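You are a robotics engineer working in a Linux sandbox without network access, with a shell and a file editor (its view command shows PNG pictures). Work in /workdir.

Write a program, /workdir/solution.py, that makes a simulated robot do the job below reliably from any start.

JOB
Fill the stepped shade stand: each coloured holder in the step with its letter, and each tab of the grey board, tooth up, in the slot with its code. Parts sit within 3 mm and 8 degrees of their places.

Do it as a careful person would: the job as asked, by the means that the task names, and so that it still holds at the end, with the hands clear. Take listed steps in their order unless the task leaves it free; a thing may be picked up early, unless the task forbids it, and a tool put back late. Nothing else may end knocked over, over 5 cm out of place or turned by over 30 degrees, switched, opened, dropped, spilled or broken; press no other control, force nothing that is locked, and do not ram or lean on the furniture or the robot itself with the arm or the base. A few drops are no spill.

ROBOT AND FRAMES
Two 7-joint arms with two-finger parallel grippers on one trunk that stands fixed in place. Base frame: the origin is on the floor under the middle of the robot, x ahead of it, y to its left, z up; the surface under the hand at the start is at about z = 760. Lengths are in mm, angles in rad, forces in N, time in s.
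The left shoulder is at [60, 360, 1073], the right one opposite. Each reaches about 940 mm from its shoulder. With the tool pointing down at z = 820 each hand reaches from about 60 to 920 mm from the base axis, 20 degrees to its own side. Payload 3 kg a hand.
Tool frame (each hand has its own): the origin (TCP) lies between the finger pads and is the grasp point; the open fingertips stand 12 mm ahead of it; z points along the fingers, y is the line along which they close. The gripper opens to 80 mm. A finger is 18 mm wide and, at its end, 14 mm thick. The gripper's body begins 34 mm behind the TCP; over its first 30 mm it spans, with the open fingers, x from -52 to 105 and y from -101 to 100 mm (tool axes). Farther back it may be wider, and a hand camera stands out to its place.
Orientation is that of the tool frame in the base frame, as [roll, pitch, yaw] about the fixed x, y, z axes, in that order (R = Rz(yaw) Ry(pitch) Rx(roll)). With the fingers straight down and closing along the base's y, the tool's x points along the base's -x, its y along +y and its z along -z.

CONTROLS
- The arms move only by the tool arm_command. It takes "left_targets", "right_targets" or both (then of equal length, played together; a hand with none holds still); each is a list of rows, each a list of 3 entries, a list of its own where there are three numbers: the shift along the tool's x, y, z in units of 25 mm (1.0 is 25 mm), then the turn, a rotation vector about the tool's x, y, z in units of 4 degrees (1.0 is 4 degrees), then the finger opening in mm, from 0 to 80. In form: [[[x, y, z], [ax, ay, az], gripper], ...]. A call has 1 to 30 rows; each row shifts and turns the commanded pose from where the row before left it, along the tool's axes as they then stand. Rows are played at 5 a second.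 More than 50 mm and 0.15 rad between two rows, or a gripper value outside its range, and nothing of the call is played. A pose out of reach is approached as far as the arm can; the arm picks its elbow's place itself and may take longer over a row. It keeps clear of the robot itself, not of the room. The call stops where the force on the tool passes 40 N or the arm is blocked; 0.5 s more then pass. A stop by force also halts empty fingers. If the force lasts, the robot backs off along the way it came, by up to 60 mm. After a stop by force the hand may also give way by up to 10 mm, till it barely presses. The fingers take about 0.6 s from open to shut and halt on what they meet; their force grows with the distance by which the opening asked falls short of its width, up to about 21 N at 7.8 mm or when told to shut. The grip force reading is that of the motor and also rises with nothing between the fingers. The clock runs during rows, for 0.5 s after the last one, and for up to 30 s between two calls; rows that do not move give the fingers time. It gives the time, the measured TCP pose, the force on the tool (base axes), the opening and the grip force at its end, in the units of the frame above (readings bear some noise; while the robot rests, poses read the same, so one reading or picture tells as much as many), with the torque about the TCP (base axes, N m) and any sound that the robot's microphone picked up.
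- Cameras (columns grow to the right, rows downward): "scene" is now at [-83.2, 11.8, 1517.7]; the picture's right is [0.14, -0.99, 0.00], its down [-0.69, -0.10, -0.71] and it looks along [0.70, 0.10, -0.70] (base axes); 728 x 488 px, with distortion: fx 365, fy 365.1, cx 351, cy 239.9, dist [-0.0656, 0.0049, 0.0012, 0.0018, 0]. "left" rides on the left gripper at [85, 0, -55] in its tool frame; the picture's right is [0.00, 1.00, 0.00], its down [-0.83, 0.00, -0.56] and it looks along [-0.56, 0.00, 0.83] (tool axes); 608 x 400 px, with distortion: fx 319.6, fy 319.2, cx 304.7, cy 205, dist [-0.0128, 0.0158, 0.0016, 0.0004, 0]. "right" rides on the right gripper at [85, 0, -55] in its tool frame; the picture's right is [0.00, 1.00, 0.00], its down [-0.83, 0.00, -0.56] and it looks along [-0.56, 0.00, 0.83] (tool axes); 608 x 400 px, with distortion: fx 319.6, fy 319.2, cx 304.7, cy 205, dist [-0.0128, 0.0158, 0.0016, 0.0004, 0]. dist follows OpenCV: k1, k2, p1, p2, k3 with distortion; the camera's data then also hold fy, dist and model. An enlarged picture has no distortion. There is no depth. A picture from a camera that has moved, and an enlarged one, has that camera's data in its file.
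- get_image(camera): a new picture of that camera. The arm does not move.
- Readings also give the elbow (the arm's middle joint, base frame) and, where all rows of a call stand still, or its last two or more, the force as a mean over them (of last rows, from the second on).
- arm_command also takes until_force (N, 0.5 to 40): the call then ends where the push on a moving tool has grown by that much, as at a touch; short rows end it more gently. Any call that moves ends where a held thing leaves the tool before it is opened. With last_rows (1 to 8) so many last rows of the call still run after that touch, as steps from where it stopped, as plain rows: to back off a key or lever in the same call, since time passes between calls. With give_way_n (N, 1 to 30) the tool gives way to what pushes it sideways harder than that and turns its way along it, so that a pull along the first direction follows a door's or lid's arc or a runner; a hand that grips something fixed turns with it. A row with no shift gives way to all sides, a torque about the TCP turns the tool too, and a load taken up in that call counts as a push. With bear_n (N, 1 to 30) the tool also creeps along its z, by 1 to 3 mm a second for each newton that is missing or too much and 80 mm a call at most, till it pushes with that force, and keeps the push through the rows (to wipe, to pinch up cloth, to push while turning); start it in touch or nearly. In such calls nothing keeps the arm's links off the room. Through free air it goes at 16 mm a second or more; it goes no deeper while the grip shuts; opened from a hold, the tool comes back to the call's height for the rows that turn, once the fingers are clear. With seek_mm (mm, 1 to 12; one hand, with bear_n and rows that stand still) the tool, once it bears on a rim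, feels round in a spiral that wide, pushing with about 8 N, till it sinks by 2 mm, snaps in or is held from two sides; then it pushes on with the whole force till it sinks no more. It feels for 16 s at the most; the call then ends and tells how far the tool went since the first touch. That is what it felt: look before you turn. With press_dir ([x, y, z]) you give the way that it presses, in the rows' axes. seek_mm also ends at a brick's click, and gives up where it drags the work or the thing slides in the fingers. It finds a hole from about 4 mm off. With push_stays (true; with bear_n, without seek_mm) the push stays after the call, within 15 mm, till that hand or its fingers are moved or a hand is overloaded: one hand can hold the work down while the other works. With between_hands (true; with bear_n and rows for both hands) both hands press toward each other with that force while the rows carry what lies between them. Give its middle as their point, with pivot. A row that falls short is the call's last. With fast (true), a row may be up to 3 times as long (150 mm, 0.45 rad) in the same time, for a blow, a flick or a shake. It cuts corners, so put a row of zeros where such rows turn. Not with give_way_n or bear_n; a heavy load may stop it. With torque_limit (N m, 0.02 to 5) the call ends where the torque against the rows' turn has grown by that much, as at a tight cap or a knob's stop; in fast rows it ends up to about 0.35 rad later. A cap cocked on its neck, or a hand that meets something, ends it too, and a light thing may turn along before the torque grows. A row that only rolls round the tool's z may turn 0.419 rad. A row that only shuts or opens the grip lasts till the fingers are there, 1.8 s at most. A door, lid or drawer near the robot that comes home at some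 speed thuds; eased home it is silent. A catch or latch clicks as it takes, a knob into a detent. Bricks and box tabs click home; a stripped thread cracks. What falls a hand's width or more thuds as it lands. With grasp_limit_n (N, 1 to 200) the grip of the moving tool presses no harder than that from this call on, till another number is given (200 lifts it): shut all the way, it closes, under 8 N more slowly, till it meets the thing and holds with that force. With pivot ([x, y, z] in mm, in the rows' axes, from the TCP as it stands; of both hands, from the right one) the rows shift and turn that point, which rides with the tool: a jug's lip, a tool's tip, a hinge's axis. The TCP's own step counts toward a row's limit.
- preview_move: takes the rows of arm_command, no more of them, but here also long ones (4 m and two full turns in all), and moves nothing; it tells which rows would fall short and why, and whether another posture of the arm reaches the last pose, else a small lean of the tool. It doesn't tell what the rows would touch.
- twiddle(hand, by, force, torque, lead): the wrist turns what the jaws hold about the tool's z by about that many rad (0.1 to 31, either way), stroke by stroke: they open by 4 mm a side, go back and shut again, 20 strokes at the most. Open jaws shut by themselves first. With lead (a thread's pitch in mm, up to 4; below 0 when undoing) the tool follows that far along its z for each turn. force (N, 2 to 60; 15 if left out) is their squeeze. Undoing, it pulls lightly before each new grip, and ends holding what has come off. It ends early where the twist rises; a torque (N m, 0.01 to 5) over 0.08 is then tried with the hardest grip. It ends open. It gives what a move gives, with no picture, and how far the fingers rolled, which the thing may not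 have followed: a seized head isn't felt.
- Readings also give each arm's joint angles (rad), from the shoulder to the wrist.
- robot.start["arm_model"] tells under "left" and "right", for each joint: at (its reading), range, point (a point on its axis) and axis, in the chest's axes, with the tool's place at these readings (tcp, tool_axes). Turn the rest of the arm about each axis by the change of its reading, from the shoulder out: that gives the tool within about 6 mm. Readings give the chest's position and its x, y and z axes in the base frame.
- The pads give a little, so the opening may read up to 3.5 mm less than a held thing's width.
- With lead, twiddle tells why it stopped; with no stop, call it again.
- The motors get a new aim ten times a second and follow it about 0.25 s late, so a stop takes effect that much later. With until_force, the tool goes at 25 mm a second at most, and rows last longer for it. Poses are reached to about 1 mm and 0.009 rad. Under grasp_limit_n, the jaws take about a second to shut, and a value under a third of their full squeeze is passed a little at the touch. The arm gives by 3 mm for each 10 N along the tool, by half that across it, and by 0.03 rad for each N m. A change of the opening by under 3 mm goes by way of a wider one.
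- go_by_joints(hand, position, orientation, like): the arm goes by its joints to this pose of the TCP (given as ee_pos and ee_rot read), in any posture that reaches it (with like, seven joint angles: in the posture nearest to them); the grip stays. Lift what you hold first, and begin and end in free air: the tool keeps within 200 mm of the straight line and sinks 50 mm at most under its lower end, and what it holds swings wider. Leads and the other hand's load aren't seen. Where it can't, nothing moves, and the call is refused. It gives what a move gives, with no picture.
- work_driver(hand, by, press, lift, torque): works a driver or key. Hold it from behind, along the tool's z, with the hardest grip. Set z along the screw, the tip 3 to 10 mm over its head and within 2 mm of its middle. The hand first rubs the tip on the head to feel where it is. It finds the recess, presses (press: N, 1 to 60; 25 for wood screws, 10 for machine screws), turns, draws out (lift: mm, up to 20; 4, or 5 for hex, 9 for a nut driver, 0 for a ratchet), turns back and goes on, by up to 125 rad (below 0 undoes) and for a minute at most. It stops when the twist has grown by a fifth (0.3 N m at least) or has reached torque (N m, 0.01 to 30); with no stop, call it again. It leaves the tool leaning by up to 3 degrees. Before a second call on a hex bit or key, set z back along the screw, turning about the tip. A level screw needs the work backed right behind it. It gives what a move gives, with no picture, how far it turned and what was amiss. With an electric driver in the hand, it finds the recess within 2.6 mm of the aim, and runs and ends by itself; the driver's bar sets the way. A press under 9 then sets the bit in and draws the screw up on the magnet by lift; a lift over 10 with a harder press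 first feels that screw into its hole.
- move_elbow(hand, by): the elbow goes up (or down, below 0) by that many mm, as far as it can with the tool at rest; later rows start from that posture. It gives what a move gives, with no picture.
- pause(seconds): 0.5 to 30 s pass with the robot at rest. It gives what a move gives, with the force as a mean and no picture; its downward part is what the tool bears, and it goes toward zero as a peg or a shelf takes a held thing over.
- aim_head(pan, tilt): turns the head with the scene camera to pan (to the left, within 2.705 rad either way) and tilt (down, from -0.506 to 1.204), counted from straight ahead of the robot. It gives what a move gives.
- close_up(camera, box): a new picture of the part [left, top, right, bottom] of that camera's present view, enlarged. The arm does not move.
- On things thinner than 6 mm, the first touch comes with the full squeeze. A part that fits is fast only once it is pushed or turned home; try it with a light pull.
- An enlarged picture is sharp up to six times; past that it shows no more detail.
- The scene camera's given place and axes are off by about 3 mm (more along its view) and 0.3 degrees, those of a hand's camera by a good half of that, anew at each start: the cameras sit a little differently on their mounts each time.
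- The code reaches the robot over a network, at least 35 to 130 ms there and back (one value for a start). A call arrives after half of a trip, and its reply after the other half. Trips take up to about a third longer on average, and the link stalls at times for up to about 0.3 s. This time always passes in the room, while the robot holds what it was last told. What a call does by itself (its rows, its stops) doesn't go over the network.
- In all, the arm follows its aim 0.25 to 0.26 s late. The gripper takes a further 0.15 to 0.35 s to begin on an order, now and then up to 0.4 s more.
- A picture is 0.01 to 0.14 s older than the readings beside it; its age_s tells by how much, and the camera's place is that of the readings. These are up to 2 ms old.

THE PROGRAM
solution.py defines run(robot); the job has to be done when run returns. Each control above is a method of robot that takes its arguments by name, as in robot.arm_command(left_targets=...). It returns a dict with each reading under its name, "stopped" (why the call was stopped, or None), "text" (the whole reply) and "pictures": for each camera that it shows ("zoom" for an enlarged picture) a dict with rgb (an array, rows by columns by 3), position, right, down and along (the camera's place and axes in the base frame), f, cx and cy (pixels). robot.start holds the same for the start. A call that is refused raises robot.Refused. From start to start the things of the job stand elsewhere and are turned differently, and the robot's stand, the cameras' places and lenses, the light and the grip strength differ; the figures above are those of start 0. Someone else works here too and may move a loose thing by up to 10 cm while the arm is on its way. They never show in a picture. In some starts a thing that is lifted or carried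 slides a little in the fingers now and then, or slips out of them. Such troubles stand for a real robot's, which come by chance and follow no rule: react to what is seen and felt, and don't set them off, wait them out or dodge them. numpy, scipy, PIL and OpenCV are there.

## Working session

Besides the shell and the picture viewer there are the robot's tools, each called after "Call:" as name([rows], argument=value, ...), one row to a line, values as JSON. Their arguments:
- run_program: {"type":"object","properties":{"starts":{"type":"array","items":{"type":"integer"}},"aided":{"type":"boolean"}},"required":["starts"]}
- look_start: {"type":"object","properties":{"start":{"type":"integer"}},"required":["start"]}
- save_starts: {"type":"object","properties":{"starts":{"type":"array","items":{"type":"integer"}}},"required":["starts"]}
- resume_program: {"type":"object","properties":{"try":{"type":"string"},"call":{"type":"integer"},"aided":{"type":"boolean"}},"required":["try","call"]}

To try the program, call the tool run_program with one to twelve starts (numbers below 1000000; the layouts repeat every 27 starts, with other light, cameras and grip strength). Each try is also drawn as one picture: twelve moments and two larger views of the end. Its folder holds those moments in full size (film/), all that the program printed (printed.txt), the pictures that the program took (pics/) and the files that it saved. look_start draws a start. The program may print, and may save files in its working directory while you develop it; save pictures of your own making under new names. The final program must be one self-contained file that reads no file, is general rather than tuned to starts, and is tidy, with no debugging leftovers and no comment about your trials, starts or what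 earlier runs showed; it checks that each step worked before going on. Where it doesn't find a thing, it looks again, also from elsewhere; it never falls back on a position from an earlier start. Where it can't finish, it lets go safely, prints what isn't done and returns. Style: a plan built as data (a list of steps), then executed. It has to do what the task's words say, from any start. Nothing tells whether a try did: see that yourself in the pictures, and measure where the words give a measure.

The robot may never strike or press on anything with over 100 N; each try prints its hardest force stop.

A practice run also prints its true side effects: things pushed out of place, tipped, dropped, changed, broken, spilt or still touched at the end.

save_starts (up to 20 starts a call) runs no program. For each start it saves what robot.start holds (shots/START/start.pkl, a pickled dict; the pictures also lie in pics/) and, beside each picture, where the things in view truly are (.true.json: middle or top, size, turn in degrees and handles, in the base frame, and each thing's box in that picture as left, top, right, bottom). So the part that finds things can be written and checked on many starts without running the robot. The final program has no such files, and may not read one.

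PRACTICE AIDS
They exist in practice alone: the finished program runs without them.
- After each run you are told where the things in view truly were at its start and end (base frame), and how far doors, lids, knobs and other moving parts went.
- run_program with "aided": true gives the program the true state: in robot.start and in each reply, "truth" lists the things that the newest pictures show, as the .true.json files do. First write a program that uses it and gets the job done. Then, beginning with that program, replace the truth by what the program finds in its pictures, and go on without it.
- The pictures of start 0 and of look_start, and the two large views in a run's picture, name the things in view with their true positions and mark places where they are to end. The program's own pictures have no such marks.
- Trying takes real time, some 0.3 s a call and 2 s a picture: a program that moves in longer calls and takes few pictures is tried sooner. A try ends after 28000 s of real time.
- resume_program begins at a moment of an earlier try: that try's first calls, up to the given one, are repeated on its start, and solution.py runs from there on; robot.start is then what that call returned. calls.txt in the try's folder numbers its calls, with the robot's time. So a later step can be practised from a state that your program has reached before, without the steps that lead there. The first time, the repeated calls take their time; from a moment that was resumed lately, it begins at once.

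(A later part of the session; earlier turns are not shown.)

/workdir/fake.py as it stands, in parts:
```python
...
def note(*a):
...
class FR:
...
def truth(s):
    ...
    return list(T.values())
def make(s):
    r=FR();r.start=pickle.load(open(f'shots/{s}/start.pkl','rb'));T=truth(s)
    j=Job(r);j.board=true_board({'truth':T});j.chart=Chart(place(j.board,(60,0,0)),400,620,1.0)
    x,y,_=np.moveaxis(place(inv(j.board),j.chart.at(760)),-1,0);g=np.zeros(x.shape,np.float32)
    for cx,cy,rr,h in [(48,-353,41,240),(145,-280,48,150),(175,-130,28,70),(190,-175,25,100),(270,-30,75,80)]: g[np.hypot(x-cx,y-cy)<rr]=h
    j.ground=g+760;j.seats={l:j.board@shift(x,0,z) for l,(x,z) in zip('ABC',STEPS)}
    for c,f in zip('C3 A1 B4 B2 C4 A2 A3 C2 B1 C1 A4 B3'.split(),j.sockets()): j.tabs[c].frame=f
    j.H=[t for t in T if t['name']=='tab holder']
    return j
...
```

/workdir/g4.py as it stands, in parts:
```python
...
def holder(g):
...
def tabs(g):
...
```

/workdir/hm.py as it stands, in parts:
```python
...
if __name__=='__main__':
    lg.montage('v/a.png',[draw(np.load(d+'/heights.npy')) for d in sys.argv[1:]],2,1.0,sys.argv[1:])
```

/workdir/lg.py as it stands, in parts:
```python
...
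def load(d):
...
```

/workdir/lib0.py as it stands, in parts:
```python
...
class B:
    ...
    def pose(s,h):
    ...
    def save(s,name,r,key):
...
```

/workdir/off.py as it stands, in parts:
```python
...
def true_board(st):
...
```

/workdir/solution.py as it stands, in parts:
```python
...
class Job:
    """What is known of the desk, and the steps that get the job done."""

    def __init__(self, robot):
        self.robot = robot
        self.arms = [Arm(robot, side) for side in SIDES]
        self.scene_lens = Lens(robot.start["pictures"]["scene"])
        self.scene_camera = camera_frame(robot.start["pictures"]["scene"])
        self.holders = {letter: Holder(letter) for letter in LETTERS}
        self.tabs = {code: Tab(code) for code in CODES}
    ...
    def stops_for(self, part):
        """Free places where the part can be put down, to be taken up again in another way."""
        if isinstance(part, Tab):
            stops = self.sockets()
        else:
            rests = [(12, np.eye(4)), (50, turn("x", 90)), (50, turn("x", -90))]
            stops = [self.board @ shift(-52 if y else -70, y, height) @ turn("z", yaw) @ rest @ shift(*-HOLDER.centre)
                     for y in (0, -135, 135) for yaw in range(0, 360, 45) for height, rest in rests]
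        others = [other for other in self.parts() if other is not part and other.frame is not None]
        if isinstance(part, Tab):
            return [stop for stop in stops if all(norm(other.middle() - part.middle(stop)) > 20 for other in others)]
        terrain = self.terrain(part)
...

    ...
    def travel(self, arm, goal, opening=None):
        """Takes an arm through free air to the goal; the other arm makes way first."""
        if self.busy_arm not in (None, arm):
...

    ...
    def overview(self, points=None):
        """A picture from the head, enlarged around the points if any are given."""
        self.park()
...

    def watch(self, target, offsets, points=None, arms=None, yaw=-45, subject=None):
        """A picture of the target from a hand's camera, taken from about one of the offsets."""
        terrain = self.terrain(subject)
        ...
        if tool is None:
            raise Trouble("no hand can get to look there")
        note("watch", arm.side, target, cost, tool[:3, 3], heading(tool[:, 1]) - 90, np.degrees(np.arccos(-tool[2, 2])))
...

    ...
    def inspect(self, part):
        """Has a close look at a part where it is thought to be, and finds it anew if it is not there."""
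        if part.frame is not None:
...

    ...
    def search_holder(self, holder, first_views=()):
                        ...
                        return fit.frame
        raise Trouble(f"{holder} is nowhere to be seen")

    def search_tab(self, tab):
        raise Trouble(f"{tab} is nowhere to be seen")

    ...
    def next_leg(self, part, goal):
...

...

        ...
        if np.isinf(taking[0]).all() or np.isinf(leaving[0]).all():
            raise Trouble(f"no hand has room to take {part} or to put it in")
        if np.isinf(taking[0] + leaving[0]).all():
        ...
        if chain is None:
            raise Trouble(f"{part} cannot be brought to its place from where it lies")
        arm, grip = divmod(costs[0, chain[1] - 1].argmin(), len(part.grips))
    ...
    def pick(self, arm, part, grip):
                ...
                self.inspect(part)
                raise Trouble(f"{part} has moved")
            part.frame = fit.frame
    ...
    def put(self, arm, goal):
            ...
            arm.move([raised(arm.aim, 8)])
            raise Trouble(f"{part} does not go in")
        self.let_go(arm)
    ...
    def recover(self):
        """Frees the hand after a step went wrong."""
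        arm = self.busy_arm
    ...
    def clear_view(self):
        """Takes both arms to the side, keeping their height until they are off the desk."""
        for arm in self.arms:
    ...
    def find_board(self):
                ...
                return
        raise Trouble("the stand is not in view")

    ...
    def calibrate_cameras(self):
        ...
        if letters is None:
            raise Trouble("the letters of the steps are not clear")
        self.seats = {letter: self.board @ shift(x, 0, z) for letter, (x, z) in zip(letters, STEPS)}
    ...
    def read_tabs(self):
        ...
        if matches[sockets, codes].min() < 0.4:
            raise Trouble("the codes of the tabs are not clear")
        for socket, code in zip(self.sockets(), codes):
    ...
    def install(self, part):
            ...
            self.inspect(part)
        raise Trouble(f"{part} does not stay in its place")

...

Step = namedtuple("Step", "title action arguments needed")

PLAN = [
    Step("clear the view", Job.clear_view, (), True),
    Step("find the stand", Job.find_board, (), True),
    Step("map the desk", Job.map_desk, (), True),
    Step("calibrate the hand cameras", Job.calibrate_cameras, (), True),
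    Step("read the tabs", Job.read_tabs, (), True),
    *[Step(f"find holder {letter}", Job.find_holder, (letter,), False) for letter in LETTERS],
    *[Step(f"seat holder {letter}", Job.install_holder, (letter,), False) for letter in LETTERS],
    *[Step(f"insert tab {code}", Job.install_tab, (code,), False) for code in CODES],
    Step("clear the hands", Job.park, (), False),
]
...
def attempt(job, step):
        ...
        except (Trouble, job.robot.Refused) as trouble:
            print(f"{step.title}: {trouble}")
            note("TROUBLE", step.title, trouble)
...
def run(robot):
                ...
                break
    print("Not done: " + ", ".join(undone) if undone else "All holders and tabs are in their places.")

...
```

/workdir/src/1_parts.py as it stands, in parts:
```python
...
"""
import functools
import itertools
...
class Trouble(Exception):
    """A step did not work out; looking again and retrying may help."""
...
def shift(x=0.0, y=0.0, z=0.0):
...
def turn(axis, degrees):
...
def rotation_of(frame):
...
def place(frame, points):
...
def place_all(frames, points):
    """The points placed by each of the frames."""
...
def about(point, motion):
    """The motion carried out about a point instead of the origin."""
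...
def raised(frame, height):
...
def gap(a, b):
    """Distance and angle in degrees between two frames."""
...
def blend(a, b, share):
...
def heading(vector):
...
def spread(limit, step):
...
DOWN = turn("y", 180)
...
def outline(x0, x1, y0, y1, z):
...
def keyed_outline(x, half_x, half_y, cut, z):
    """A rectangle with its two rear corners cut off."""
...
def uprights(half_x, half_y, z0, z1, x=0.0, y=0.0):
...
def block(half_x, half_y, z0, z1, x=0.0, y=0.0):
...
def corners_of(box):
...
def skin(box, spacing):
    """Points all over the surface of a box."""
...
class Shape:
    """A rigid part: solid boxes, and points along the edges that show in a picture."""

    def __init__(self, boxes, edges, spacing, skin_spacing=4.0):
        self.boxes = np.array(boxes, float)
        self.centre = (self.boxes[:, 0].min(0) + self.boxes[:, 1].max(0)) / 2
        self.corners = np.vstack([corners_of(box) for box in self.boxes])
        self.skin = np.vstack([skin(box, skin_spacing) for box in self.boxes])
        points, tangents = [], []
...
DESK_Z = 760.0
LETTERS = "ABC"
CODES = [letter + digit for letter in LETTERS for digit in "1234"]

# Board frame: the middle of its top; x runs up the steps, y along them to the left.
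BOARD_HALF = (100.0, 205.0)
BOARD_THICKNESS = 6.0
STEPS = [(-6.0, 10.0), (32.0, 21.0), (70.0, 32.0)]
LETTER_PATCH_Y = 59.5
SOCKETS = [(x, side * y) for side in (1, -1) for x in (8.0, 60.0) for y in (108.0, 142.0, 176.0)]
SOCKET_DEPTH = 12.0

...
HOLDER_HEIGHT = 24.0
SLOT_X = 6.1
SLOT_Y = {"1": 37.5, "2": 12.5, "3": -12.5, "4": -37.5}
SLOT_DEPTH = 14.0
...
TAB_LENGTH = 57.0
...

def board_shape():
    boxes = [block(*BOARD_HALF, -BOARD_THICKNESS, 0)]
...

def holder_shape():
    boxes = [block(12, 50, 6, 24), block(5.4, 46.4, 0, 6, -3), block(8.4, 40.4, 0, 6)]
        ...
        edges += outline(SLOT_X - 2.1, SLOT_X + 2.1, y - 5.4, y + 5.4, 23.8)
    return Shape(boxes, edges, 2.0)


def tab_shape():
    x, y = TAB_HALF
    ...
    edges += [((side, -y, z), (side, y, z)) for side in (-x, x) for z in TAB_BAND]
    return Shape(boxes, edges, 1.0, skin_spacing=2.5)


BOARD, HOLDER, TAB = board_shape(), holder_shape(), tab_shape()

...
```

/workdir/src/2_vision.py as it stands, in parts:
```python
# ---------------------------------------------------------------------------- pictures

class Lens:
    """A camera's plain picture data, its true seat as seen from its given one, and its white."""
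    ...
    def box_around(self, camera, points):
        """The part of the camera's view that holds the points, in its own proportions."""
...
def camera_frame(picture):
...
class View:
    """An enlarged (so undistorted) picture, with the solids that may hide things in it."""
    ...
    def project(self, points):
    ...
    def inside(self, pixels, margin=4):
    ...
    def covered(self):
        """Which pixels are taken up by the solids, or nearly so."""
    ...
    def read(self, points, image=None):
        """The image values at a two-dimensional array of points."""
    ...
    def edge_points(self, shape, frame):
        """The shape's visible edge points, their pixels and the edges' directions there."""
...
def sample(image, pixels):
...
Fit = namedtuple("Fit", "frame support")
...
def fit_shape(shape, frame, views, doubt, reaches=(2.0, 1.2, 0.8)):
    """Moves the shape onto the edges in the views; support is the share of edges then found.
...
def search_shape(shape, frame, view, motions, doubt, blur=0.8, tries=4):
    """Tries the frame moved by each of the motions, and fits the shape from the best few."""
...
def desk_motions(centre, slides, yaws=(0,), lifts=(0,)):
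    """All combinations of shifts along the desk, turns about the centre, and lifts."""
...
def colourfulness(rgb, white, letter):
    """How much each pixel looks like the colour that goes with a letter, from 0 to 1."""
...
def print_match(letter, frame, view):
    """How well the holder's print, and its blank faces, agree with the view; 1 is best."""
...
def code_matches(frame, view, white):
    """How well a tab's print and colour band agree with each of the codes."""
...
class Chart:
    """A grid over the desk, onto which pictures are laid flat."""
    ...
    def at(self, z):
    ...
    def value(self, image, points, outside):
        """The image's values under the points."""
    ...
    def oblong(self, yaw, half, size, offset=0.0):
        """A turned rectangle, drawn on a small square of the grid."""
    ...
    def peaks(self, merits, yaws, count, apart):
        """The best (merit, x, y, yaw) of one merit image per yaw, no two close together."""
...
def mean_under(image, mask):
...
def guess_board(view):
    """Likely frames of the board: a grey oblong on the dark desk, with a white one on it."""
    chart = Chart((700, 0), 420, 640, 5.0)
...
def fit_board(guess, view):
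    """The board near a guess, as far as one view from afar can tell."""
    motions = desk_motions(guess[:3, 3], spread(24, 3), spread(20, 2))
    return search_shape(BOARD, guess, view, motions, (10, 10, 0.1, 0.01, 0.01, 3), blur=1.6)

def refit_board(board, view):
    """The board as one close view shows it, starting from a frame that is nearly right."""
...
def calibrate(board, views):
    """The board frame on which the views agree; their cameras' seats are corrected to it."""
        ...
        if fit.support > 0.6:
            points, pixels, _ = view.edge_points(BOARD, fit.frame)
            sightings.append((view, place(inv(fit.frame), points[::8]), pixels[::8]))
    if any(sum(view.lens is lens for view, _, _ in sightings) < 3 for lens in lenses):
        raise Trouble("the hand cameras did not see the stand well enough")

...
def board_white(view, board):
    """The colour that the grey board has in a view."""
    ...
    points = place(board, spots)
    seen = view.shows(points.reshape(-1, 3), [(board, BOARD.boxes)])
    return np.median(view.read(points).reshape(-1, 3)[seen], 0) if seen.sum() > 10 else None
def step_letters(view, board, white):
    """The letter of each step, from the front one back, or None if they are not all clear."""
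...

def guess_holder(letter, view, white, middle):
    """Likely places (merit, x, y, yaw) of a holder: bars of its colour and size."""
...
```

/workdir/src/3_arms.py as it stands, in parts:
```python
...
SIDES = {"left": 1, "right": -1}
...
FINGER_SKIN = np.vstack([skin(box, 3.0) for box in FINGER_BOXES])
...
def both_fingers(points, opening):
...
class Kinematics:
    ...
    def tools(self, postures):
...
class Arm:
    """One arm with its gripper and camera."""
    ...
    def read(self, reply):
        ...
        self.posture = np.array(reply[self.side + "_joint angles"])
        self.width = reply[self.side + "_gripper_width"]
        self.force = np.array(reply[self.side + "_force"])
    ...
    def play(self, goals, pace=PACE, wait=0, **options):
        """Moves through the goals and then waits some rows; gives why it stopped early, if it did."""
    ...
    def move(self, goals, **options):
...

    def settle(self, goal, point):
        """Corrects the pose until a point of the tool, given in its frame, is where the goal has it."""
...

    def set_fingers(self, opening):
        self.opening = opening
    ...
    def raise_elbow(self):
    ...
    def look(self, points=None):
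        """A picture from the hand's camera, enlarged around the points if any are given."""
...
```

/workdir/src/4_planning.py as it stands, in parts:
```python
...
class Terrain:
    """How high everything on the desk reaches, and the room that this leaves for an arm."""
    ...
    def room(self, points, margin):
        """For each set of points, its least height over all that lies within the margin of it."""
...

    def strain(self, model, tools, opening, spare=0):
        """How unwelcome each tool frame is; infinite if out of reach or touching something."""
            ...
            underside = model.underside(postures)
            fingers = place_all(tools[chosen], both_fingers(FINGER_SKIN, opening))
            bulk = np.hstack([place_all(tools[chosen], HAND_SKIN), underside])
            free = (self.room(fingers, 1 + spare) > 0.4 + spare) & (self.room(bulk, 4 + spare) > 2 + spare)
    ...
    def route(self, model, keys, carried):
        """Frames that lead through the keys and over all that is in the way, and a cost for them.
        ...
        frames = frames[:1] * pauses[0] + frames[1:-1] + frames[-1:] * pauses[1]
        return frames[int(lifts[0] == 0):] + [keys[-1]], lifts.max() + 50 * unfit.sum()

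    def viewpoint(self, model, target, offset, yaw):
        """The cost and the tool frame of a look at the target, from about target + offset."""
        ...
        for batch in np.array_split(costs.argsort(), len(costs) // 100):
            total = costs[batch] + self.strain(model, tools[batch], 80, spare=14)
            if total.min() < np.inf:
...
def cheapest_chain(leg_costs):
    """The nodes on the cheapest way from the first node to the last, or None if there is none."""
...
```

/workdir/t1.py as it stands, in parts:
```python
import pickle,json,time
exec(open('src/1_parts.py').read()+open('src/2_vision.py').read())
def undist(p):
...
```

View /workdir/v/a.png

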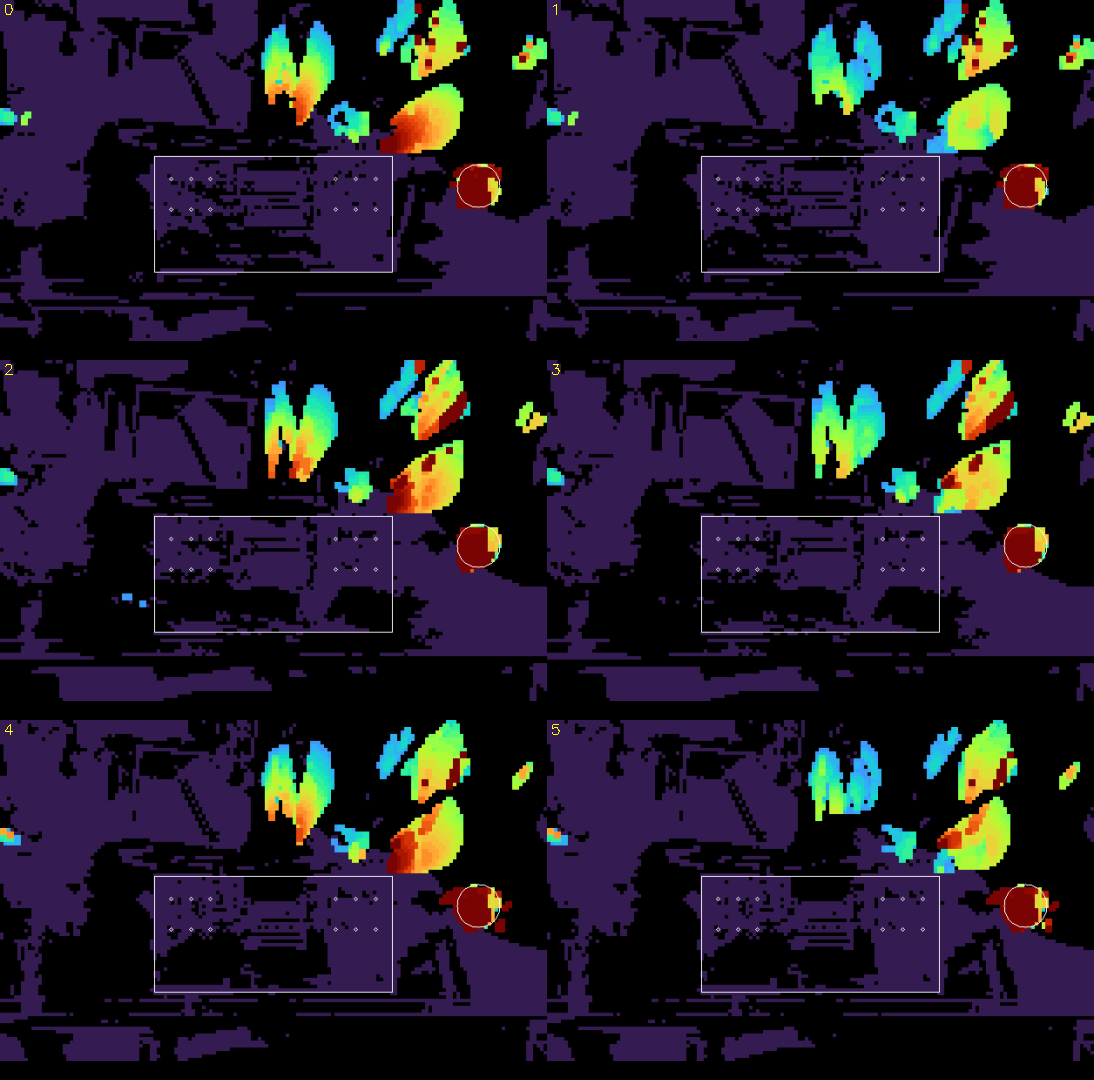

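```bash
cd /workdir && python3 - <<'EOF'
p='src/1_parts.py';s=open(p).read()
a=s.index('def board_shape():');b=s.index('def holder_shape():')
s=s[:a]+'''def board_build():
    boxes, edges = [block(*BOARD_HALF, -BOARD_THICKNESS, 0)], []
    for x, y in SOCKETS:
        boxes.append(block(5, 8.1, 0, SOCKET_DEPTH, x, y))
        edges += outline(x - 5, x + 5, y - 8.1, y + 8.1, SOCKET_DEPTH)
        edges += uprights(5, 8.1, 0, SOCKET_DEPTH, x, y)
    return boxes, edges


def stand_build():
    boxes, edges = [], []
    for x, z in STEPS:
        boxes += [block(19, 68, 0, z, x), block(8.3, 50.3, z, z + 6, x - 4),
                  block(12.3, 42.3, z, z + 6, x)]
        edges += outline(x - 19, x + 19, -68, 68, z) + keyed_outline(x, 12.3, 50.3, 8, z + 6.2)
        for y in (-LETTER_PATCH_Y, LETTER_PATCH_Y):
            edges += outline(x - 8, x + 8, y - 6.5, y + 6.5, z)
    return boxes, edges


'''+s[b:]
s=s.replace("def holder_shape():","def holder_build():").replace("    return Shape(boxes, edges, 2.0)\n","    return boxes, edges\n")
s=s.replace("def tab_shape():","def tab_build():").replace("    return Shape(boxes, edges, 1.0, skin_spacing=2.5)\n","    return boxes, edges\n")
s=s.replace("BOARD, HOLDER, TAB = board_shape(), holder_shape(), tab_shape()","""BOARD, STAND = Shape([board_build()], 1.5), Shape([stand_build()], 3.0)
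BOARD_WITH_STAND = Shape([board_build(), stand_build()], 3.0)
HOLDER, TAB = Shape([holder_build()], 2.0), Shape([tab_build()], 1.0)""")
s=s.replace('''    def __init__(self, boxes, edges, spacing, skin_spacing=4.0):
        self.boxes = np.array(boxes, float)
''','''    def __init__(self, builds, spacing):
        boxes, edges = (sum(lists, []) for lists in zip(*builds))
        self.boxes = np.array(boxes, float)
''').replace("skin(box, skin_spacing)","skin(box, 2 * spacing)")
s=s.replace("# Board frame: the middle of its top; x runs up the steps, y along them to the left.","# Board frame: the middle of its top; x runs up the steps, y along them to the left.\n# The stand's frame is the same as long as nobody has shifted it on the board.")
open(p,'w').write(s)

p='src/2_vision.py';s=open(p).read()
s=s.replace("search_shape(BOARD,","search_shape(BOARD_WITH_STAND,").replace("view.edge_points(BOARD,","view.edge_points(BOARD_WITH_STAND,").replace("[(board, BOARD.boxes)]","[(board, BOARD_WITH_STAND.boxes)]")
a=s.index('def guess_holder(')
s=s[:a]+'''def guess_holder(letter, views, chart):
    """Likely places (merit, x, y, yaw) of a holder: bars of its colour and size."""
    points = chart.at(DESK_Z + 18)
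    colour, seen = np.zeros((2, *points.shape[:2]), np.float32)
    for view in views:
        image = cv2.morphologyEx(colourfulness(view.rgb, view.lens.white, letter), cv2.MORPH_CLOSE, np.ones((3, 3)))
        weight = view.inside(view.project(points)) * view.read(points, np.float32(~view.covered()))
        colour += weight * view.read(points, image)
        seen += weight
    colour /= np.maximum(seen, 1)
    yaws = np.arange(0, 180, 6)
    merits = [mean_under(colour, chart.oblong(yaw, (12, 48), 90))
              - 1.5 * mean_under(colour, chart.oblong(yaw, (38, 78), 90) - chart.oblong(yaw, (25, 63), 90))
              for yaw in yaws]
    return [peak for peak in chart.peaks(merits, yaws, 3, 60) if peak[0] > 0.2]


# How a holder can lie: its roll about its long axis, and the height of its middle.
HOLDER_RESTS = [(0, 12.0), (90, 12.0), (-90, 12.0), (180, 12.0), (59, 13.4), (-59, 13.4)]
HOLDER_DOUBT = (5, 5, 5, 8, 6, 6)


def refit_holder(letter, frame, view, reach=6.0):
    """The holder near a frame; the support counts its edges and its print alike."""
    motions = desk_motions(place(frame, HOLDER.centre), spread(reach, 1.5), spread(reach, 3), (-3, 0, 3))
    fit = search_shape(HOLDER, frame, view, motions, HOLDER_DOUBT, blur=1.0, tries=2)
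    return Fit(fit.frame, (fit.support + print_match(letter, fit.frame, view)) / 2)


def fit_holder(letter, x, y, yaw, ground, view):
    """The holder near a guess, whichever way it lies on the ground there."""
    fits = []
    for (roll, height), flip in itertools.product(HOLDER_RESTS, (0, 180)):
        frame = shift(x, y, ground + height) @ turn("z", yaw + flip) @ turn("y", roll)
        fits.append(refit_holder(letter, frame @ shift(*-HOLDER.centre), view, reach=10))
        if fits[-1].support > 0.8:
            break
    fits.sort(key=lambda fit: -fit.support)
    note("rests", [round(float(f.support), 2) for f in fits])
    return max((refit_holder(letter, fit.frame, view, reach=3) for fit in fits[:3]),
               key=lambda fit: fit.support)


def refit_level(shape, frame, view, reach):
    """The shape near a frame, given that it can only have slid and turned on the level."""
    motions = desk_motions(place(frame, shape.centre), spread(reach, 1.5), spread(reach / 2, 1.5))
    return search_shape(shape, frame, view, motions, (2, 2, 0.1, 0.02, 0.02, 1), tries=2)


# ---------------------------------------------------------------------------- mapping the clutter

TALLEST = 250.0
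LEVELS = np.arange(24, TALLEST, 9.0)


class Witness:
    """What one view tells about points over the desk; ground is a grid of points on the desk."""

    def __init__(self, view, ground, board):
        self.view = view
        rgb = cv2.GaussianBlur(view.rgb, (0, 0), 0.9)
        desk = np.percentile(view.read(ground, rgb)[view.inside(view.project(ground))], 35, axis=0)
        red, green, blue = np.moveaxis(np.log((rgb + 12) / (desk + 12)), -1, 0)
        tone = np.float32(np.dstack([(red + green + blue) / 1.8, (red - green) / 0.2, (blue - green) / 0.2]))
        self.low, self.high = cv2.erode(tone, np.ones((5, 5))), cv2.dilate(tone, np.ones((5, 5)))
        on_board = np.zeros(rgb.shape[:2], np.uint8)
        rim = view.project(place(board, skin(block(*np.add(BOARD_HALF, 5), 0, 0), 10)))
        if view.inside(rim, -50).any():
            cv2.fillConvexPoly(on_board, cv2.convexHull(np.int32(rim[view.inside(rim, -50)])), 1)
        relative = (rgb + 6) / (desk + 6)
        bare = (relative.max(2) < 1.3 * relative.min(2)) & ((relative.max(2) < 1.9) | (on_board > 0))
        self.bare = cv2.erode(np.float32(bare), np.ones((3, 3)))
        self.clear = np.float32(~view.covered())

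    def tell(self, points):
        """Whether it sees each point, whether against bare desk or board, and in what range of tones."""
        pixels = self.view.project(points)
        seen = self.view.inside(pixels) & (sample(self.clear, pixels) > 0.5)
        return (seen, seen & (sample(self.bare, pixels) > 0.5),
                np.where(seen[..., None], sample(self.low, pixels), -99),
                np.where(seen[..., None], sample(self.high, pixels), 99))

    def ground_behind(self, points):
        eye = self.view.eye
        return eye + (points - eye) * (eye[2] - DESK_Z) / (eye[2] - points[..., 2:])

    def hide(self, points, radius):
        for pixel, distance in zip(self.view.project(points), norm(points - self.view.eye, axis=1)):
            cv2.circle(self.clear, np.int32(pixel).tolist(), int(radius * self.view.focal / distance), 0, -1)


def hear(witnesses, points):
    """Who sees each point, who sees it against bare ground, and whether all agree on its colour."""
    seen, bare, low, high = map(np.array, zip(*[witness.tell(points) for witness in witnesses]))
    return seen, bare, (low.max(0) - high.min(0)).max(-1) < 1


def clutter_heights(chart, views, board):
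    """How high things stand over the desk at each place of the chart.

    Space is empty where a view sees bare or flat ground through it. What is left counts as a
    thing if it hides ground that other views show to be bare, and it reaches as high as the
    views agree on its colour.
    """
    ground = chart.at(DESK_Z)
    witnesses = [Witness(view, ground, board) for view in views]
    seen, bare, agreed = hear(witnesses, ground)
    hidden = [ndimage.binary_opening(image, np.ones((3, 3))) for image in seen & ~bare & bare.any(0)]
    flat = [agreed & (seen.sum(0) >= 3) & (ndimage.distance_transform_edt(~image) * chart.step > 40)
            for image in hidden]
    supported, standing = np.ones(agreed.shape, bool), np.zeros(agreed.shape, bool)
    layers = []
    for height in LEVELS:
        points = chart.at(DESK_Z + height)
        seen, bare, _ = hear(witnesses, points)
        behind = [witness.ground_behind(points) for witness in witnesses]
        over_flat, hiding = (seen & [chart.value(image, spots, False) for image, spots in zip(images, behind)]
                             for images in (flat, hidden))
        supported = ndimage.binary_dilation(supported) & ~(bare | over_flat).any(0)
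        standing = ndimage.binary_opening((standing | (hiding.sum(0) >= 2)) & supported, np.ones((2, 2)))
        layers.append(standing)
    heights = np.zeros(agreed.shape, np.float32)
    for height, solid in zip(LEVELS[::-1], layers[::-1]):
        points = chart.at(DESK_Z + height)
        if solid.any():
            solid[solid.copy()] = hear(witnesses, points[solid][None])[2][0]
        solid = ndimage.binary_opening(solid | (heights > 0), np.ones((2, 2)))
        heights[solid & (heights == 0)] = height + 9
        for witness in witnesses:
            witness.hide(points[solid], 0.75 * chart.step)
    return heights


'''
open(p,'w').write(s)

p='src/3_arms.py';s=open(p).read()
a=s.index('    def settle(');b=s.index('    def set_fingers')
s=s[:a]+'''    def settle(self, goal, point, pace=8.0):
        """Goes to a goal nearby, correcting until a point of the tool is where the goal has it."""
        for share in (1.0, 0.8, 0.6, 0.6):
            if norm(place(self.pose, point) - place(goal, point)) < 0.65 and gap(self.pose, goal)[1] < 0.5:
                return
            self.move([blend(self.pose, goal, share) @ inv(self.pose) @ self.aim], pace=pace, wait=1)

'''+s[b:]
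s=s.replace('''        self.width = reply[self.side + "_gripper_width"]''','''        self.width = float(np.clip(reply[self.side + "_gripper_width"], 0, 80))''')
open(p,'w').write(s)

p='src/4_planning.py';s=open(p).read()
s=s.replace('''    def strain(self, model, tools, opening, spare=0):''','''    def strain(self, model, tools, openings, spare=0):''')
s=s.replace('''            fingers = place_all(tools[chosen], both_fingers(FINGER_SKIN, opening))
''','''            fingers = np.array([place(tools[k], both_fingers(FINGER_SKIN, openings[k])) for k in chosen])
''').replace("self.strain(model, tools[batch], 80, spare=14)","self.strain(model, tools[batch], np.full(len(batch), 80), spare=14)")
s=s.replace('''lifts.max() + 50 * unfit.sum()''','''lifts.max() + 300 * unfit.mean() + 200 * unfit.any()''')
open(p,'w').write(s)
EOF
cat > src/5_parts_handling.py <<'EOF'
# ---------------------------------------------------------------------------- how the parts are handled

class Thing:
    """frame is where the thing was last seen, or None while that is unknown."""

    def __init__(self, name, shape):
        self.name, self.shape, self.frame = name, shape, None

    def __str__(self):
        return self.name

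    def middle(self, frame=None):
        return place(self.frame if frame is None else frame, self.shape.centre)

    def offset_from(self, frame):
        return norm(self.middle() - self.middle(frame)), gap(self.frame, frame)[1]

    def surroundings(self, frame=None):
        corners = self.shape.centre + 1.25 * (self.shape.corners - self.shape.centre)
        return place(self.frame if frame is None else frame, corners)


class Part(Thing):
    """A thing that is carried. sighting is the last close view of it where it lies."""

    def __init__(self, name, shape, code):
        super().__init__(f"{name} {code}", shape)
        self.code, self.sighting = code, None

    def levelled(self):
        """The frame that the part rolls into when level fingers close on it."""
        along, first, second = np.roll(self.frame[2, :3], -self.long_axis)
        roll = np.degrees(np.arctan2(first, second)) if abs(along) < 0.7 else 0.0
        return self.frame @ about(self.shape.centre, turn("xyz"[self.long_axis], 45 - (roll + 45) % 90))


# A way to hold a part: the tool's frame in the part's, the part's width there, the finger
# openings for taking and for leaving it, and how much it is disliked.
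Grip = namedtuple("Grip", "frame width taking leaving cost")

# A place for a part: the thing that carries it, its frame on that, and how deep it goes in.
Berth = namedtuple("Berth", "carrier local depth")


def holder_grips():
    for roll, flip, offset, lean, depth in itertools.product(
            (0, 90, 180, 270), (-90, 90), (0, -20, 20, -37, 37), spread(45, 15), (6, 8, 15)):
        if depth == 15 or roll == 0:
            rise = 12 * np.cos(np.radians(lean)) + 9 * abs(np.sin(np.radians(lean))) - depth
            frame = (shift(*HOLDER.centre) @ turn("y", roll) @ shift(0, offset, 12 + rise)
                     @ turn("x", lean) @ turn("z", flip) @ DOWN)
            yield Grip(frame, 24.0, 38.0, 31.0, abs(offset) / 30 + abs(lean) / 15 + 2 * (depth < 8))


def tab_grips():
    """Grips on the flat of the handle and, less liked, across its edges."""
    for flip, lean in itertools.product((0, 180), spread(30, 7.5)):
        for height in (37.5, 39.5):
            frame = shift(z=height - abs(lean) / 12) @ turn("x", lean) @ turn("z", flip - 90) @ DOWN
            yield Grip(frame, 3.0, 26.0, 17.0, abs(lean) / 12 + (height - 37.5) / 2)
        frame = shift(z=46) @ turn("y", lean) @ turn("z", flip) @ DOWN
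        yield Grip(frame, 9.6, 17.0, 16.0, 2.5 + abs(lean) / 12)


class Holder(Part):
    long_axis, grips = 1, list(holder_grips())
    drop, tolerance = 2.5, (2.0, 3.0)
    viewing_offsets = [(-60, 0, 165)]
    least_support = 0.6

    def __init__(self, letter):
        super().__init__("holder", HOLDER, letter)

    def refit(self, frame, view, reach=6.0):
        return refit_holder(self.code, frame, view, reach)

    def refit_held(self, frame, view):
        return fit_shape(HOLDER, frame, [view], (1, 3, 3, 4, 2, 0.5), reaches=(3.0, 2.0, 1.2, 0.8))


class Tab(Part):
    long_axis, grips = 2, list(tab_grips())
    drop, tolerance = 2.5, (3.0, 7.0)
    viewing_offsets = [(-110, 0, 125), (110, 0, 125)]
    least_support = 0.6

    def __init__(self, code):
        super().__init__("tab", TAB, code)

    def refit(self, frame, view, reach=3.0):
        motions = desk_motions(self.middle(frame), spread(reach, 1))
        return search_shape(TAB, frame, view, motions, (0.7, 0.7, 1, 2, 2, 2), blur=0.6, tries=2)

    def refit_held(self, frame, view):
        return fit_shape(TAB, frame, [view], (0.7, 0.7, 0.4, 1, 1, 0.5), reaches=(1.2, 0.8))


EOF
cat > src/6_job.py <<'EOF'
# ---------------------------------------------------------------------------- the job

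HOVER = 45.0

# Looks in the board's frame, for the left arm and mirrored for the right: (target, eye, tool yaw).
SURVEY = [((0, 380, 60), (-230, 520, 330), -30), ((50, 250, 70), (-230, 250, 330), 0),
          ((80, 270, 80), (-40, 110, 340), 40), ((120, 270, 60), (120, 110, 340), 60),
          ((160, 90, 40), (130, 270, 340), -80)]
CALIBRATION = [((32, 0, 22), (150, 30, 230), -165), ((32, 0, 22), (32, 10, 260), -100),
               ((32, 0, 22), (10, 120, 230), -80), ((32, 0, 22), (-90, 0, 230), 0)]


class Job:
    """What is known of the desk, and the steps that get the job done."""

    def __init__(self, robot):
        self.robot = robot
        self.arms = [Arm(robot, side) for side in SIDES]
        self.scene_lens = Lens(robot.start["pictures"]["scene"])
        self.scene_camera = camera_frame(robot.start["pictures"]["scene"])
        self.board, self.stand = Thing("the board", BOARD), Thing("the stand", STAND)
        self.holders = {letter: Holder(letter) for letter in LETTERS}
        self.tabs = {code: Tab(code) for code in CODES}
        self.sockets = [Berth(self.board, shift(x, y), SOCKET_DEPTH) for x, y in SOCKETS]
        self.homes = {tab: Berth(self.holders[code[0]], shift(SLOT_X, SLOT_Y[code[1]], HOLDER_HEIGHT - SLOT_DEPTH), SLOT_DEPTH)
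                      for code, tab in self.tabs.items()}
        self.chart = self.ground = None
        self.busy_arm = self.held = self.grip = None
        self.survey_views = []

    # ------------------------------------------------------------------------ what is where

    def on_board(self, points):
        return place(self.board.frame, points)

    def parts(self):
        return [*self.holders.values(), *self.tabs.values()]

    def solids(self, without=None):
        return [(thing.frame, thing.shape.boxes) for thing in [self.board, self.stand, *self.parts()]
                if thing.frame is not None and thing is not without]

    def terrain(self, without=None):
        return Terrain(self.chart, self.ground, self.board.frame, self.solids(without))

    @staticmethod
    def frame_in(berth):
        return berth.carrier.frame @ berth.local

    def sits_in(self, part, berth):
        return (part.frame is not None and berth.carrier.frame is not None
                and np.less(part.offset_from(self.frame_in(berth)), part.tolerance).all())

    def at_home(self, part):
        return part in self.homes and self.sits_in(part, self.homes[part])

    def relocate(self, thing, frame):
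        """Notes a thing's new frame; the parts that sit in it have gone along."""
        for part in self.parts():
            berths = [self.homes[part]] + (self.sockets if isinstance(part, Tab) else [])
            if any(berth.carrier is thing and self.sits_in(part, berth) for berth in berths):
                self.relocate(part, frame @ inv(thing.frame) @ part.frame)
        thing.frame = frame

    def stops_for(self, part):
        """Free places where the part can be put down, to be taken up again in another way."""
        if isinstance(part, Tab):
            return [socket for socket in self.sockets
                    if not any(self.sits_in(tab, socket) for tab in self.tabs.values())]
        rests = [(12, np.eye(4)), (50, turn("x", 90)), (50, turn("x", -90))]
        frames = [shift(-52 if y else -70, y, height) @ turn("z", yaw) @ rest @ shift(*-HOLDER.centre)
                  for y in (0, -135, 135) for yaw in range(0, 360, 45) for height, rest in rests]
        terrain = self.terrain(part)
        return [Berth(self.board, frame, 0.0) for frame in frames
                if terrain.room(place(self.board.frame @ frame, HOLDER.skin), 6) > -1
                and place(frame, HOLDER.corners)[:, 0].min() > -BOARD_HALF[0] - 4]

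    # ------------------------------------------------------------------------ moving about

    @staticmethod
    def parking_place(arm):
        side = SIDES[arm.side]
        return shift(360, 450 * side, 940) @ turn("z", -45 * side) @ DOWN

    def travel(self, arm, goal, opening=None):
        """Takes an arm through free air to the goal; the other arm makes way first."""
        if self.busy_arm not in (None, arm):
            self.park()
        self.busy_arm = arm
        arm.raise_elbow()
        opening = arm.width if opening is None else opening
        carried = np.vstack([both_fingers(FINGER_SKIN, width) for width in (arm.width, opening)])
        if self.held:
            carried = np.vstack([carried, place(inv(self.grip.frame), self.held.shape.skin)])
        terrain = self.terrain(self.held)
        routes = [terrain.route(arm.model, [arm.aim, goal], carried)]
        for x, y in [(-60, 60)] if self.held else [(-190, 140), (-60, 60)]:
            if min(cost for _, cost in routes) > 90:
                hub = self.on_board((x, y * SIDES[arm.side], 0))
                hub[2] = max(DESK_Z + 130, min(arm.aim[2, 3], goal[2, 3]))
                turning = [shift(*hub - frame[:3, 3]) @ frame for frame in (arm.aim, goal)]
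                routes.append(terrain.route(arm.model, [arm.aim, *turning, goal], carried))
                note("detour", np.array([cost for _, cost in routes]))
        if not self.held:
            arm.opening = opening
        arm.move(min(routes, key=lambda route: route[1] + 2 * len(route[0]))[0], wait=1)

    def park(self):
        if self.busy_arm:
            self.travel(self.busy_arm, self.parking_place(self.busy_arm))
            self.busy_arm = None

    # ------------------------------------------------------------------------ looking

    def overview(self, points=None):
        """A picture from the head, enlarged around the points if any are given."""
        self.park()
        reply = self.robot.close_up(camera="scene", box=self.scene_lens.box_around(self.scene_camera, points))
        picture = reply["pictures"]["zoom"]
        return View(picture, self.scene_lens, camera_frame(picture))

    def desk_overview(self):
        return self.overview(self.on_board(corners_of(block(200, 400, 0, 200, 50))))

    def watch(self, target, offsets, points=None, arms=None, yaw=-45, subject=None):
        """A picture of the target from a hand's camera, taken from about one of the offsets."""
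        terrain = self.terrain(subject)
        choices = []
        for arm, offset in itertools.product(arms or self.arms, offsets):
            offset = self.board.frame[:3, :3] @ offset
            cost, tool = terrain.viewpoint(arm.model, target, offset, yaw * SIDES[arm.side])
            choices.append((cost + 3 * (arm is not self.busy_arm), arm, tool))
        cost, arm, tool = min(choices, key=lambda choice: choice[0])
        if tool is None:
            raise Trouble("no hand can get to look there")
        note("watch", arm.side, target, cost, tool[:3, 3], heading(tool[:, 1]) - 90, np.degrees(np.arccos(-tool[2, 2])))
        self.travel(arm, tool, opening=80.0)
        return arm.look(points)

    def watch_from(self, arm, look, points=None):
        target, eye = np.multiply(look[:2], (1, SIDES[arm.side], 1))
        return self.watch(self.on_board(target), [eye - target], points, [arm], look[2])

    def for_seeing(self, thing, view):
        """The view, told which other things may hide the thing."""
        view = copy.copy(view)
        view.solids = view.solids + self.solids(thing)
        return view

    def check_carrier(self, thing, view, reach=3.0):
        """Brings the frame of the board, the stand or a seated holder up to date."""
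        fit = refit_level(thing.shape, thing.frame, self.for_seeing(thing, view), reach)
        note("carrier", thing, fit.support, thing.middle(fit.frame) - thing.middle(), heading((inv(thing.frame) @ fit.frame)[:, 0]))
        if fit.support < 0.55:
            raise Trouble(f"{thing} is not where it was")
        self.relocate(thing, fit.frame)

    def inspect(self, part):
        """Has a close look at a part where it is thought to be, and finds it anew if it is not there."""
        if part.frame is not None:
            view = self.watch(part.middle(), part.viewing_offsets, part.surroundings(), subject=part)
            if isinstance(part, Holder) and self.at_home(part):
                self.check_carrier(self.stand, view, reach=6)
            part.sighting = self.for_seeing(part, view)
            fit = part.refit(part.frame, part.sighting)
            note("inspect", part, fit.support, part.middle(fit.frame) - part.middle(), np.degrees(rotation_of(inv(part.frame) @ fit.frame)))
            part.frame = fit.frame if fit.support > part.least_support else None
            if isinstance(part, Holder) and self.at_home(part):
                part.frame = self.frame_in(self.homes[part])
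                self.check_carrier(part, view)
        if part.frame is None:
            self.search_holder(part) if isinstance(part, Holder) else self.search_tab(part)

    def search_views(self):
        """Ever new sets of pictures of the desk, first from the head and then from the hands."""
        yield [self.desk_overview()]
        for arm in self.arms:
            yield [self.watch_from(arm, look) for look in SURVEY[1:]]

    def search_holder(self, holder, first_views=()):
        chart = Chart(self.on_board((50, 0, 0)), 220, 460, 3.0)
        tried = []
        for views in itertools.chain(first_views, self.search_views()):
            for merit, x, y, yaw in guess_holder(holder.code, views, chart):
                spot = np.array([x, y, DESK_Z + 18])
                note("guess", holder, merit, spot)
                if any(norm(spot - other) < 25 for other in tried):
                    continue
                tried.append(spot)
                try:
                    view = self.watch(spot, [(-60, 0, 190)], spot + corners_of(block(65, 65, 0, 0)))
                except Trouble:
                    continue
                holder.sighting = self.for_seeing(holder, view)
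                for _, x, y, yaw in guess_holder(holder.code, [view], Chart(spot, 130, 130, 3.0))[:1]:
                    fit = fit_holder(holder.code, x, y, yaw, DESK_Z + 3, holder.sighting)
                    note("search", holder, fit.support, holder.middle(fit.frame), np.degrees(rotation_of(fit.frame)))
                    if fit.support > holder.least_support:
                        holder.frame = fit.frame
                        return
        raise Trouble(f"{holder} is nowhere to be seen")

    def search_tab(self, tab):
        raise Trouble(f"{tab} is nowhere to be seen")

    # ------------------------------------------------------------------------ handling

    def legs_home(self, part):
        """The cheapest series of (arm, grip, berth) that takes the part to its place."""
        terrain = self.terrain(part)
        frames, _, taking, leaving, dislike = map(np.array, zip(*part.grips))
        dislike = 6 + np.concatenate([dislike + 0.5 * (arm is not self.busy_arm) for arm in self.arms])

        def strains(frame, openings):
            return np.concatenate([terrain.strain(arm.model, frame @ frames, openings) for arm in self.arms])

        berths = [self.homes[part]]
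        departures = [strains(part.levelled(), taking) + dislike]
        arrivals = [strains(raised(self.frame_in(berths[0]), part.drop), leaving)]
        if np.isinf(departures[0]).all() or np.isinf(arrivals[0]).all():
            raise Trouble(f"no hand has room to take {part} or to put it in")
        if np.isinf(departures[0] + arrivals[0]).all():
            berths = self.stops_for(part) + berths
            at_stops = [strains(self.frame_in(stop), taking) for stop in berths[:-1]]
            departures, arrivals = departures + [strain + dislike for strain in at_stops], at_stops + arrivals
        costs = np.array(departures)[:, None] + np.array(arrivals)[None]
        chain = cheapest_chain(np.pad(costs.min(2), ((0, 1), (1, 0)), constant_values=np.inf))
        if chain is None:
            raise Trouble(f"{part} cannot be brought to its place from where it lies")
        choices = [divmod(costs[a, b - 1].argmin(), len(frames)) for a, b in zip(chain, chain[1:])]
        return [(self.arms[arm], part.grips[grip], berths[b - 1]) for (arm, grip), b in zip(choices, chain[1:])]

    def check_hold(self, arm):
        if not -0.5 - 0.3 * min(self.grip.width, 10) < arm.width - self.grip.width < 1.5:
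            raise Trouble(f"{self.held} is not properly between the fingers")

    def pick(self, arm, part, grip):
        self.travel(arm, raised(part.levelled() @ grip.frame, HOVER), grip.taking)
        view = self.for_seeing(part, arm.look(part.surroundings()))
        fit = part.refit(part.frame, view, reach=3)
        note("hover", part, fit.support, part.middle(fit.frame) - part.middle(), np.degrees(rotation_of(inv(part.frame) @ fit.frame)))
        if fit.support < 0.5 or np.greater(part.offset_from(fit.frame), (5, 9)).any():
            self.inspect(part)
            raise Trouble(f"{part} has moved")
        if isinstance(part, Holder):
            fit = fit_shape(HOLDER, fit.frame, [view, part.sighting], HOLDER_DOUBT)
            note("both", part, fit.support, part.middle(fit.frame), np.degrees(rotation_of(fit.frame)))
            part.frame = fit.frame
        tool = part.levelled() @ grip.frame
        arm.move([tool @ inv(arm.pose) @ arm.aim], pace=5, until_force=6)
        arm.settle(tool, (0, 0, 0))
        arm.set_fingers(0.0)
        x, _, z = place(inv(tool), arm.pose[:3, 3])
        self.held, self.grip = part, grip._replace(frame=grip.frame @ shift(x, 0, z))
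        note("gripped", part, arm.width, x, z, arm.force)
        self.check_hold(arm)
        arm.move([raised(arm.aim, height) for height in (4, 9, 16, 28, HOVER)])
        self.check_hold(arm)

    def put(self, arm, berth):
        part = self.held
        self.travel(arm, raised(self.frame_in(berth) @ self.grip.frame, berth.depth + 10))
        self.check_hold(arm)
        part.frame = arm.pose @ inv(self.grip.frame)
        view = arm.look(np.vstack([part.surroundings(), part.surroundings(raised(part.frame, -30))]))
        fit = part.refit_held(part.frame, self.for_seeing(part, view))
        note("held", part, arm.width, fit.support, part.middle(fit.frame) - part.middle(), np.degrees(rotation_of(inv(part.frame) @ fit.frame)))
        if fit.support > 0.5:
            part.frame = fit.frame
            self.grip = self.grip._replace(frame=inv(fit.frame) @ arm.pose)
        if berth.depth:
            self.check_carrier(berth.carrier, view)
        goal = self.frame_in(berth) @ self.grip.frame
        fingers = place(goal, both_fingers(FINGER_SKIN, self.grip.leaving))
        drop = max(part.drop if berth.depth else 1.0, 2.0 - self.terrain(part).room(fingers, 1))
        above = max(berth.depth, drop) + 2.5
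        arm.settle(raised(goal, above), inv(self.grip.frame)[:3, 3])
        note("settled", drop, (arm.pose @ inv(self.grip.frame) - raised(self.frame_in(berth), above))[:3, 3])
        stopped = arm.play([raised(arm.aim, drop - (arm.pose - goal)[2, 3])], pace=2.5, until_force=4)
        note("entered", bool(stopped), (arm.pose @ inv(self.grip.frame) - self.frame_in(berth))[:3, 3], arm.force, arm.width)
        if stopped and (arm.pose - goal)[2, 3] > max(drop + 1, berth.depth - 1.5):
            arm.move([raised(arm.aim, 8)])
            raise Trouble(f"{part} does not go in")
        self.let_go(arm)
        part.frame = self.frame_in(berth)

    def let_go(self, arm):
        part, self.held = self.held, None
        part.frame = arm.pose @ inv(self.grip.frame)
        arm.set_fingers(self.grip.leaving)
        arm.move([raised(arm.aim, height) for height in (5, 12, 25, HOVER)])

    def recover(self):
        """Frees the hand after a step went wrong."""
        arm = self.busy_arm
        if self.held:
            part = self.held
            self.let_go(arm)
            part.frame = None

    # ------------------------------------------------------------------------ the steps

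    def clear_view(self):
        """Takes both arms to the side, keeping their height until they are off the desk."""
        for arm in self.arms:
            goal = self.parking_place(arm)
            arm.move([raised(goal, max(0.0, arm.pose[2, 3] - goal[2, 3])), goal])

    def find_board(self):
        for guess in guess_board(self.overview()):
            view = self.overview(place(guess, 1.3 * BOARD_WITH_STAND.corners))
            fit = fit_board(guess, view)
            if fit.support > 0.5:
                self.board.frame = self.stand.frame = fit.frame
                self.scene_lens.white = board_white(view, fit.frame)
                self.chart = Chart(self.on_board((60, 0, 0)), 400, 620, 1.0)
                over_desk = place(inv(fit.frame), self.chart.at(DESK_Z))[..., 0] > -BOARD_HALF[0] - 30
                self.ground = np.float32(DESK_Z + over_desk * (TALLEST - 10))
                return
        raise Trouble("the stand is not in view")

    def map_desk(self):
        from_afar = self.board.frame
        views = [self.desk_overview()] + [self.watch_from(arm, look) for arm in self.arms for look in SURVEY]
        fit = max((refit_board(from_afar, view) for view in views[3::5]), key=lambda fit: fit.support)
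        note("near", fit.support, (fit.frame - from_afar)[:3, 3])
        if fit.support > 0.5:
            self.board.frame = self.stand.frame = fit.frame
            self.scene_lens.seat = inv(views[0].given) @ fit.frame @ inv(from_afar) @ views[0].frame
        chart = Chart(self.chart.xy.mean((0, 1)), 396, 618, 6.0)
        heights = clutter_heights(chart, views, self.board.frame)
        x, y, _ = np.moveaxis(place(inv(self.board.frame), chart.at(DESK_Z)), -1, 0)
        heights[(heights < 55) | (x < -BOARD_HALF[0]) | ((x < BOARD_HALF[0]) & (abs(y) < BOARD_HALF[1]))] = 0
        self.ground = np.float32(DESK_Z + chart.value(heights, self.chart.xy, 0))
        self.survey_views = views
        note("map", np.save("heights.npy", heights))

    def calibrate_cameras(self):
        stand = self.on_board(corners_of(block(62, 120, 20, 20, 32)))
        views = [self.watch_from(arm, look, stand) for arm in self.arms[::-1] for look in CALIBRATION]
        board = self.board.frame = self.stand.frame = calibrate(self.board.frame, views)
        for view in views:
            view.lens.white = board_white(view, board)
        letters = step_letters(views[-1], board, views[-1].lens.white)
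        if letters is None:
            raise Trouble("the letters of the steps are not clear")
        for letter, (x, z) in zip(letters, STEPS):
            self.homes[self.holders[letter]] = Berth(self.stand, shift(x, 0, z), POCKET_DEPTH)
        note("board", board[:3, 3], heading(board[:, 0]), letters)

    def read_tabs(self):
        frames, matches = np.array([self.frame_in(socket) for socket in self.sockets]), []
        for group in np.split(frames, 2):
            points = place_all(group, corners_of(block(8, 10, 0, TAB_LENGTH))).reshape(-1, 3)
            view = self.watch(points.mean(0), [(-150, 0, 160), (150, 0, 160)], points)
            matches += [code_matches(frame, view, view.lens.white) for frame in group]
        matches = np.array(matches)
        sockets, codes = linear_sum_assignment(-matches)
        note("codes", [CODES[k] for k in codes], matches[sockets, codes], (matches.argmax(1) == codes).all())
        if matches[sockets, codes].min() < 0.4:
            raise Trouble("the codes of the tabs are not clear")
        for frame, code in zip(frames, codes):
            self.tabs[CODES[code]].frame = frame

    def find_holder(self, letter):
        self.search_holder(self.holders[letter], [self.survey_views])

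    def install(self, part):
        if part.frame is None:
            self.inspect(part)
        for _ in range(4):
            if self.at_home(part):
                return
            legs = self.legs_home(part)
            arm, grip, berth = legs[0]
            note("leg", part, len(legs), arm.side, grip.frame[:3, 3], grip.frame[:3, 2], grip.width, berth.local[:3, 3])
            self.pick(arm, part, grip)
            self.put(arm, berth)
            self.inspect(part)
        raise Trouble(f"{part} does not stay in its place")

    def seat_holder(self, letter):
        self.install(self.holders[letter])

    def urgency(self, tab):
        """Tabs that are held by their edges go first, while the slots beside theirs are empty."""
        try:
            legs = self.legs_home(tab) if tab.frame is not None else []
        except Trouble:
            legs = []
        return (-len(legs), legs[-1][1].width, legs[0][0] is self.busy_arm) if legs else (-np.inf,)

    def insert_tab(self, letter):
        """Puts one more tab into the holder."""
        if not self.at_home(self.holders[letter]):
            raise Trouble(f"holder {letter} is not in its step")
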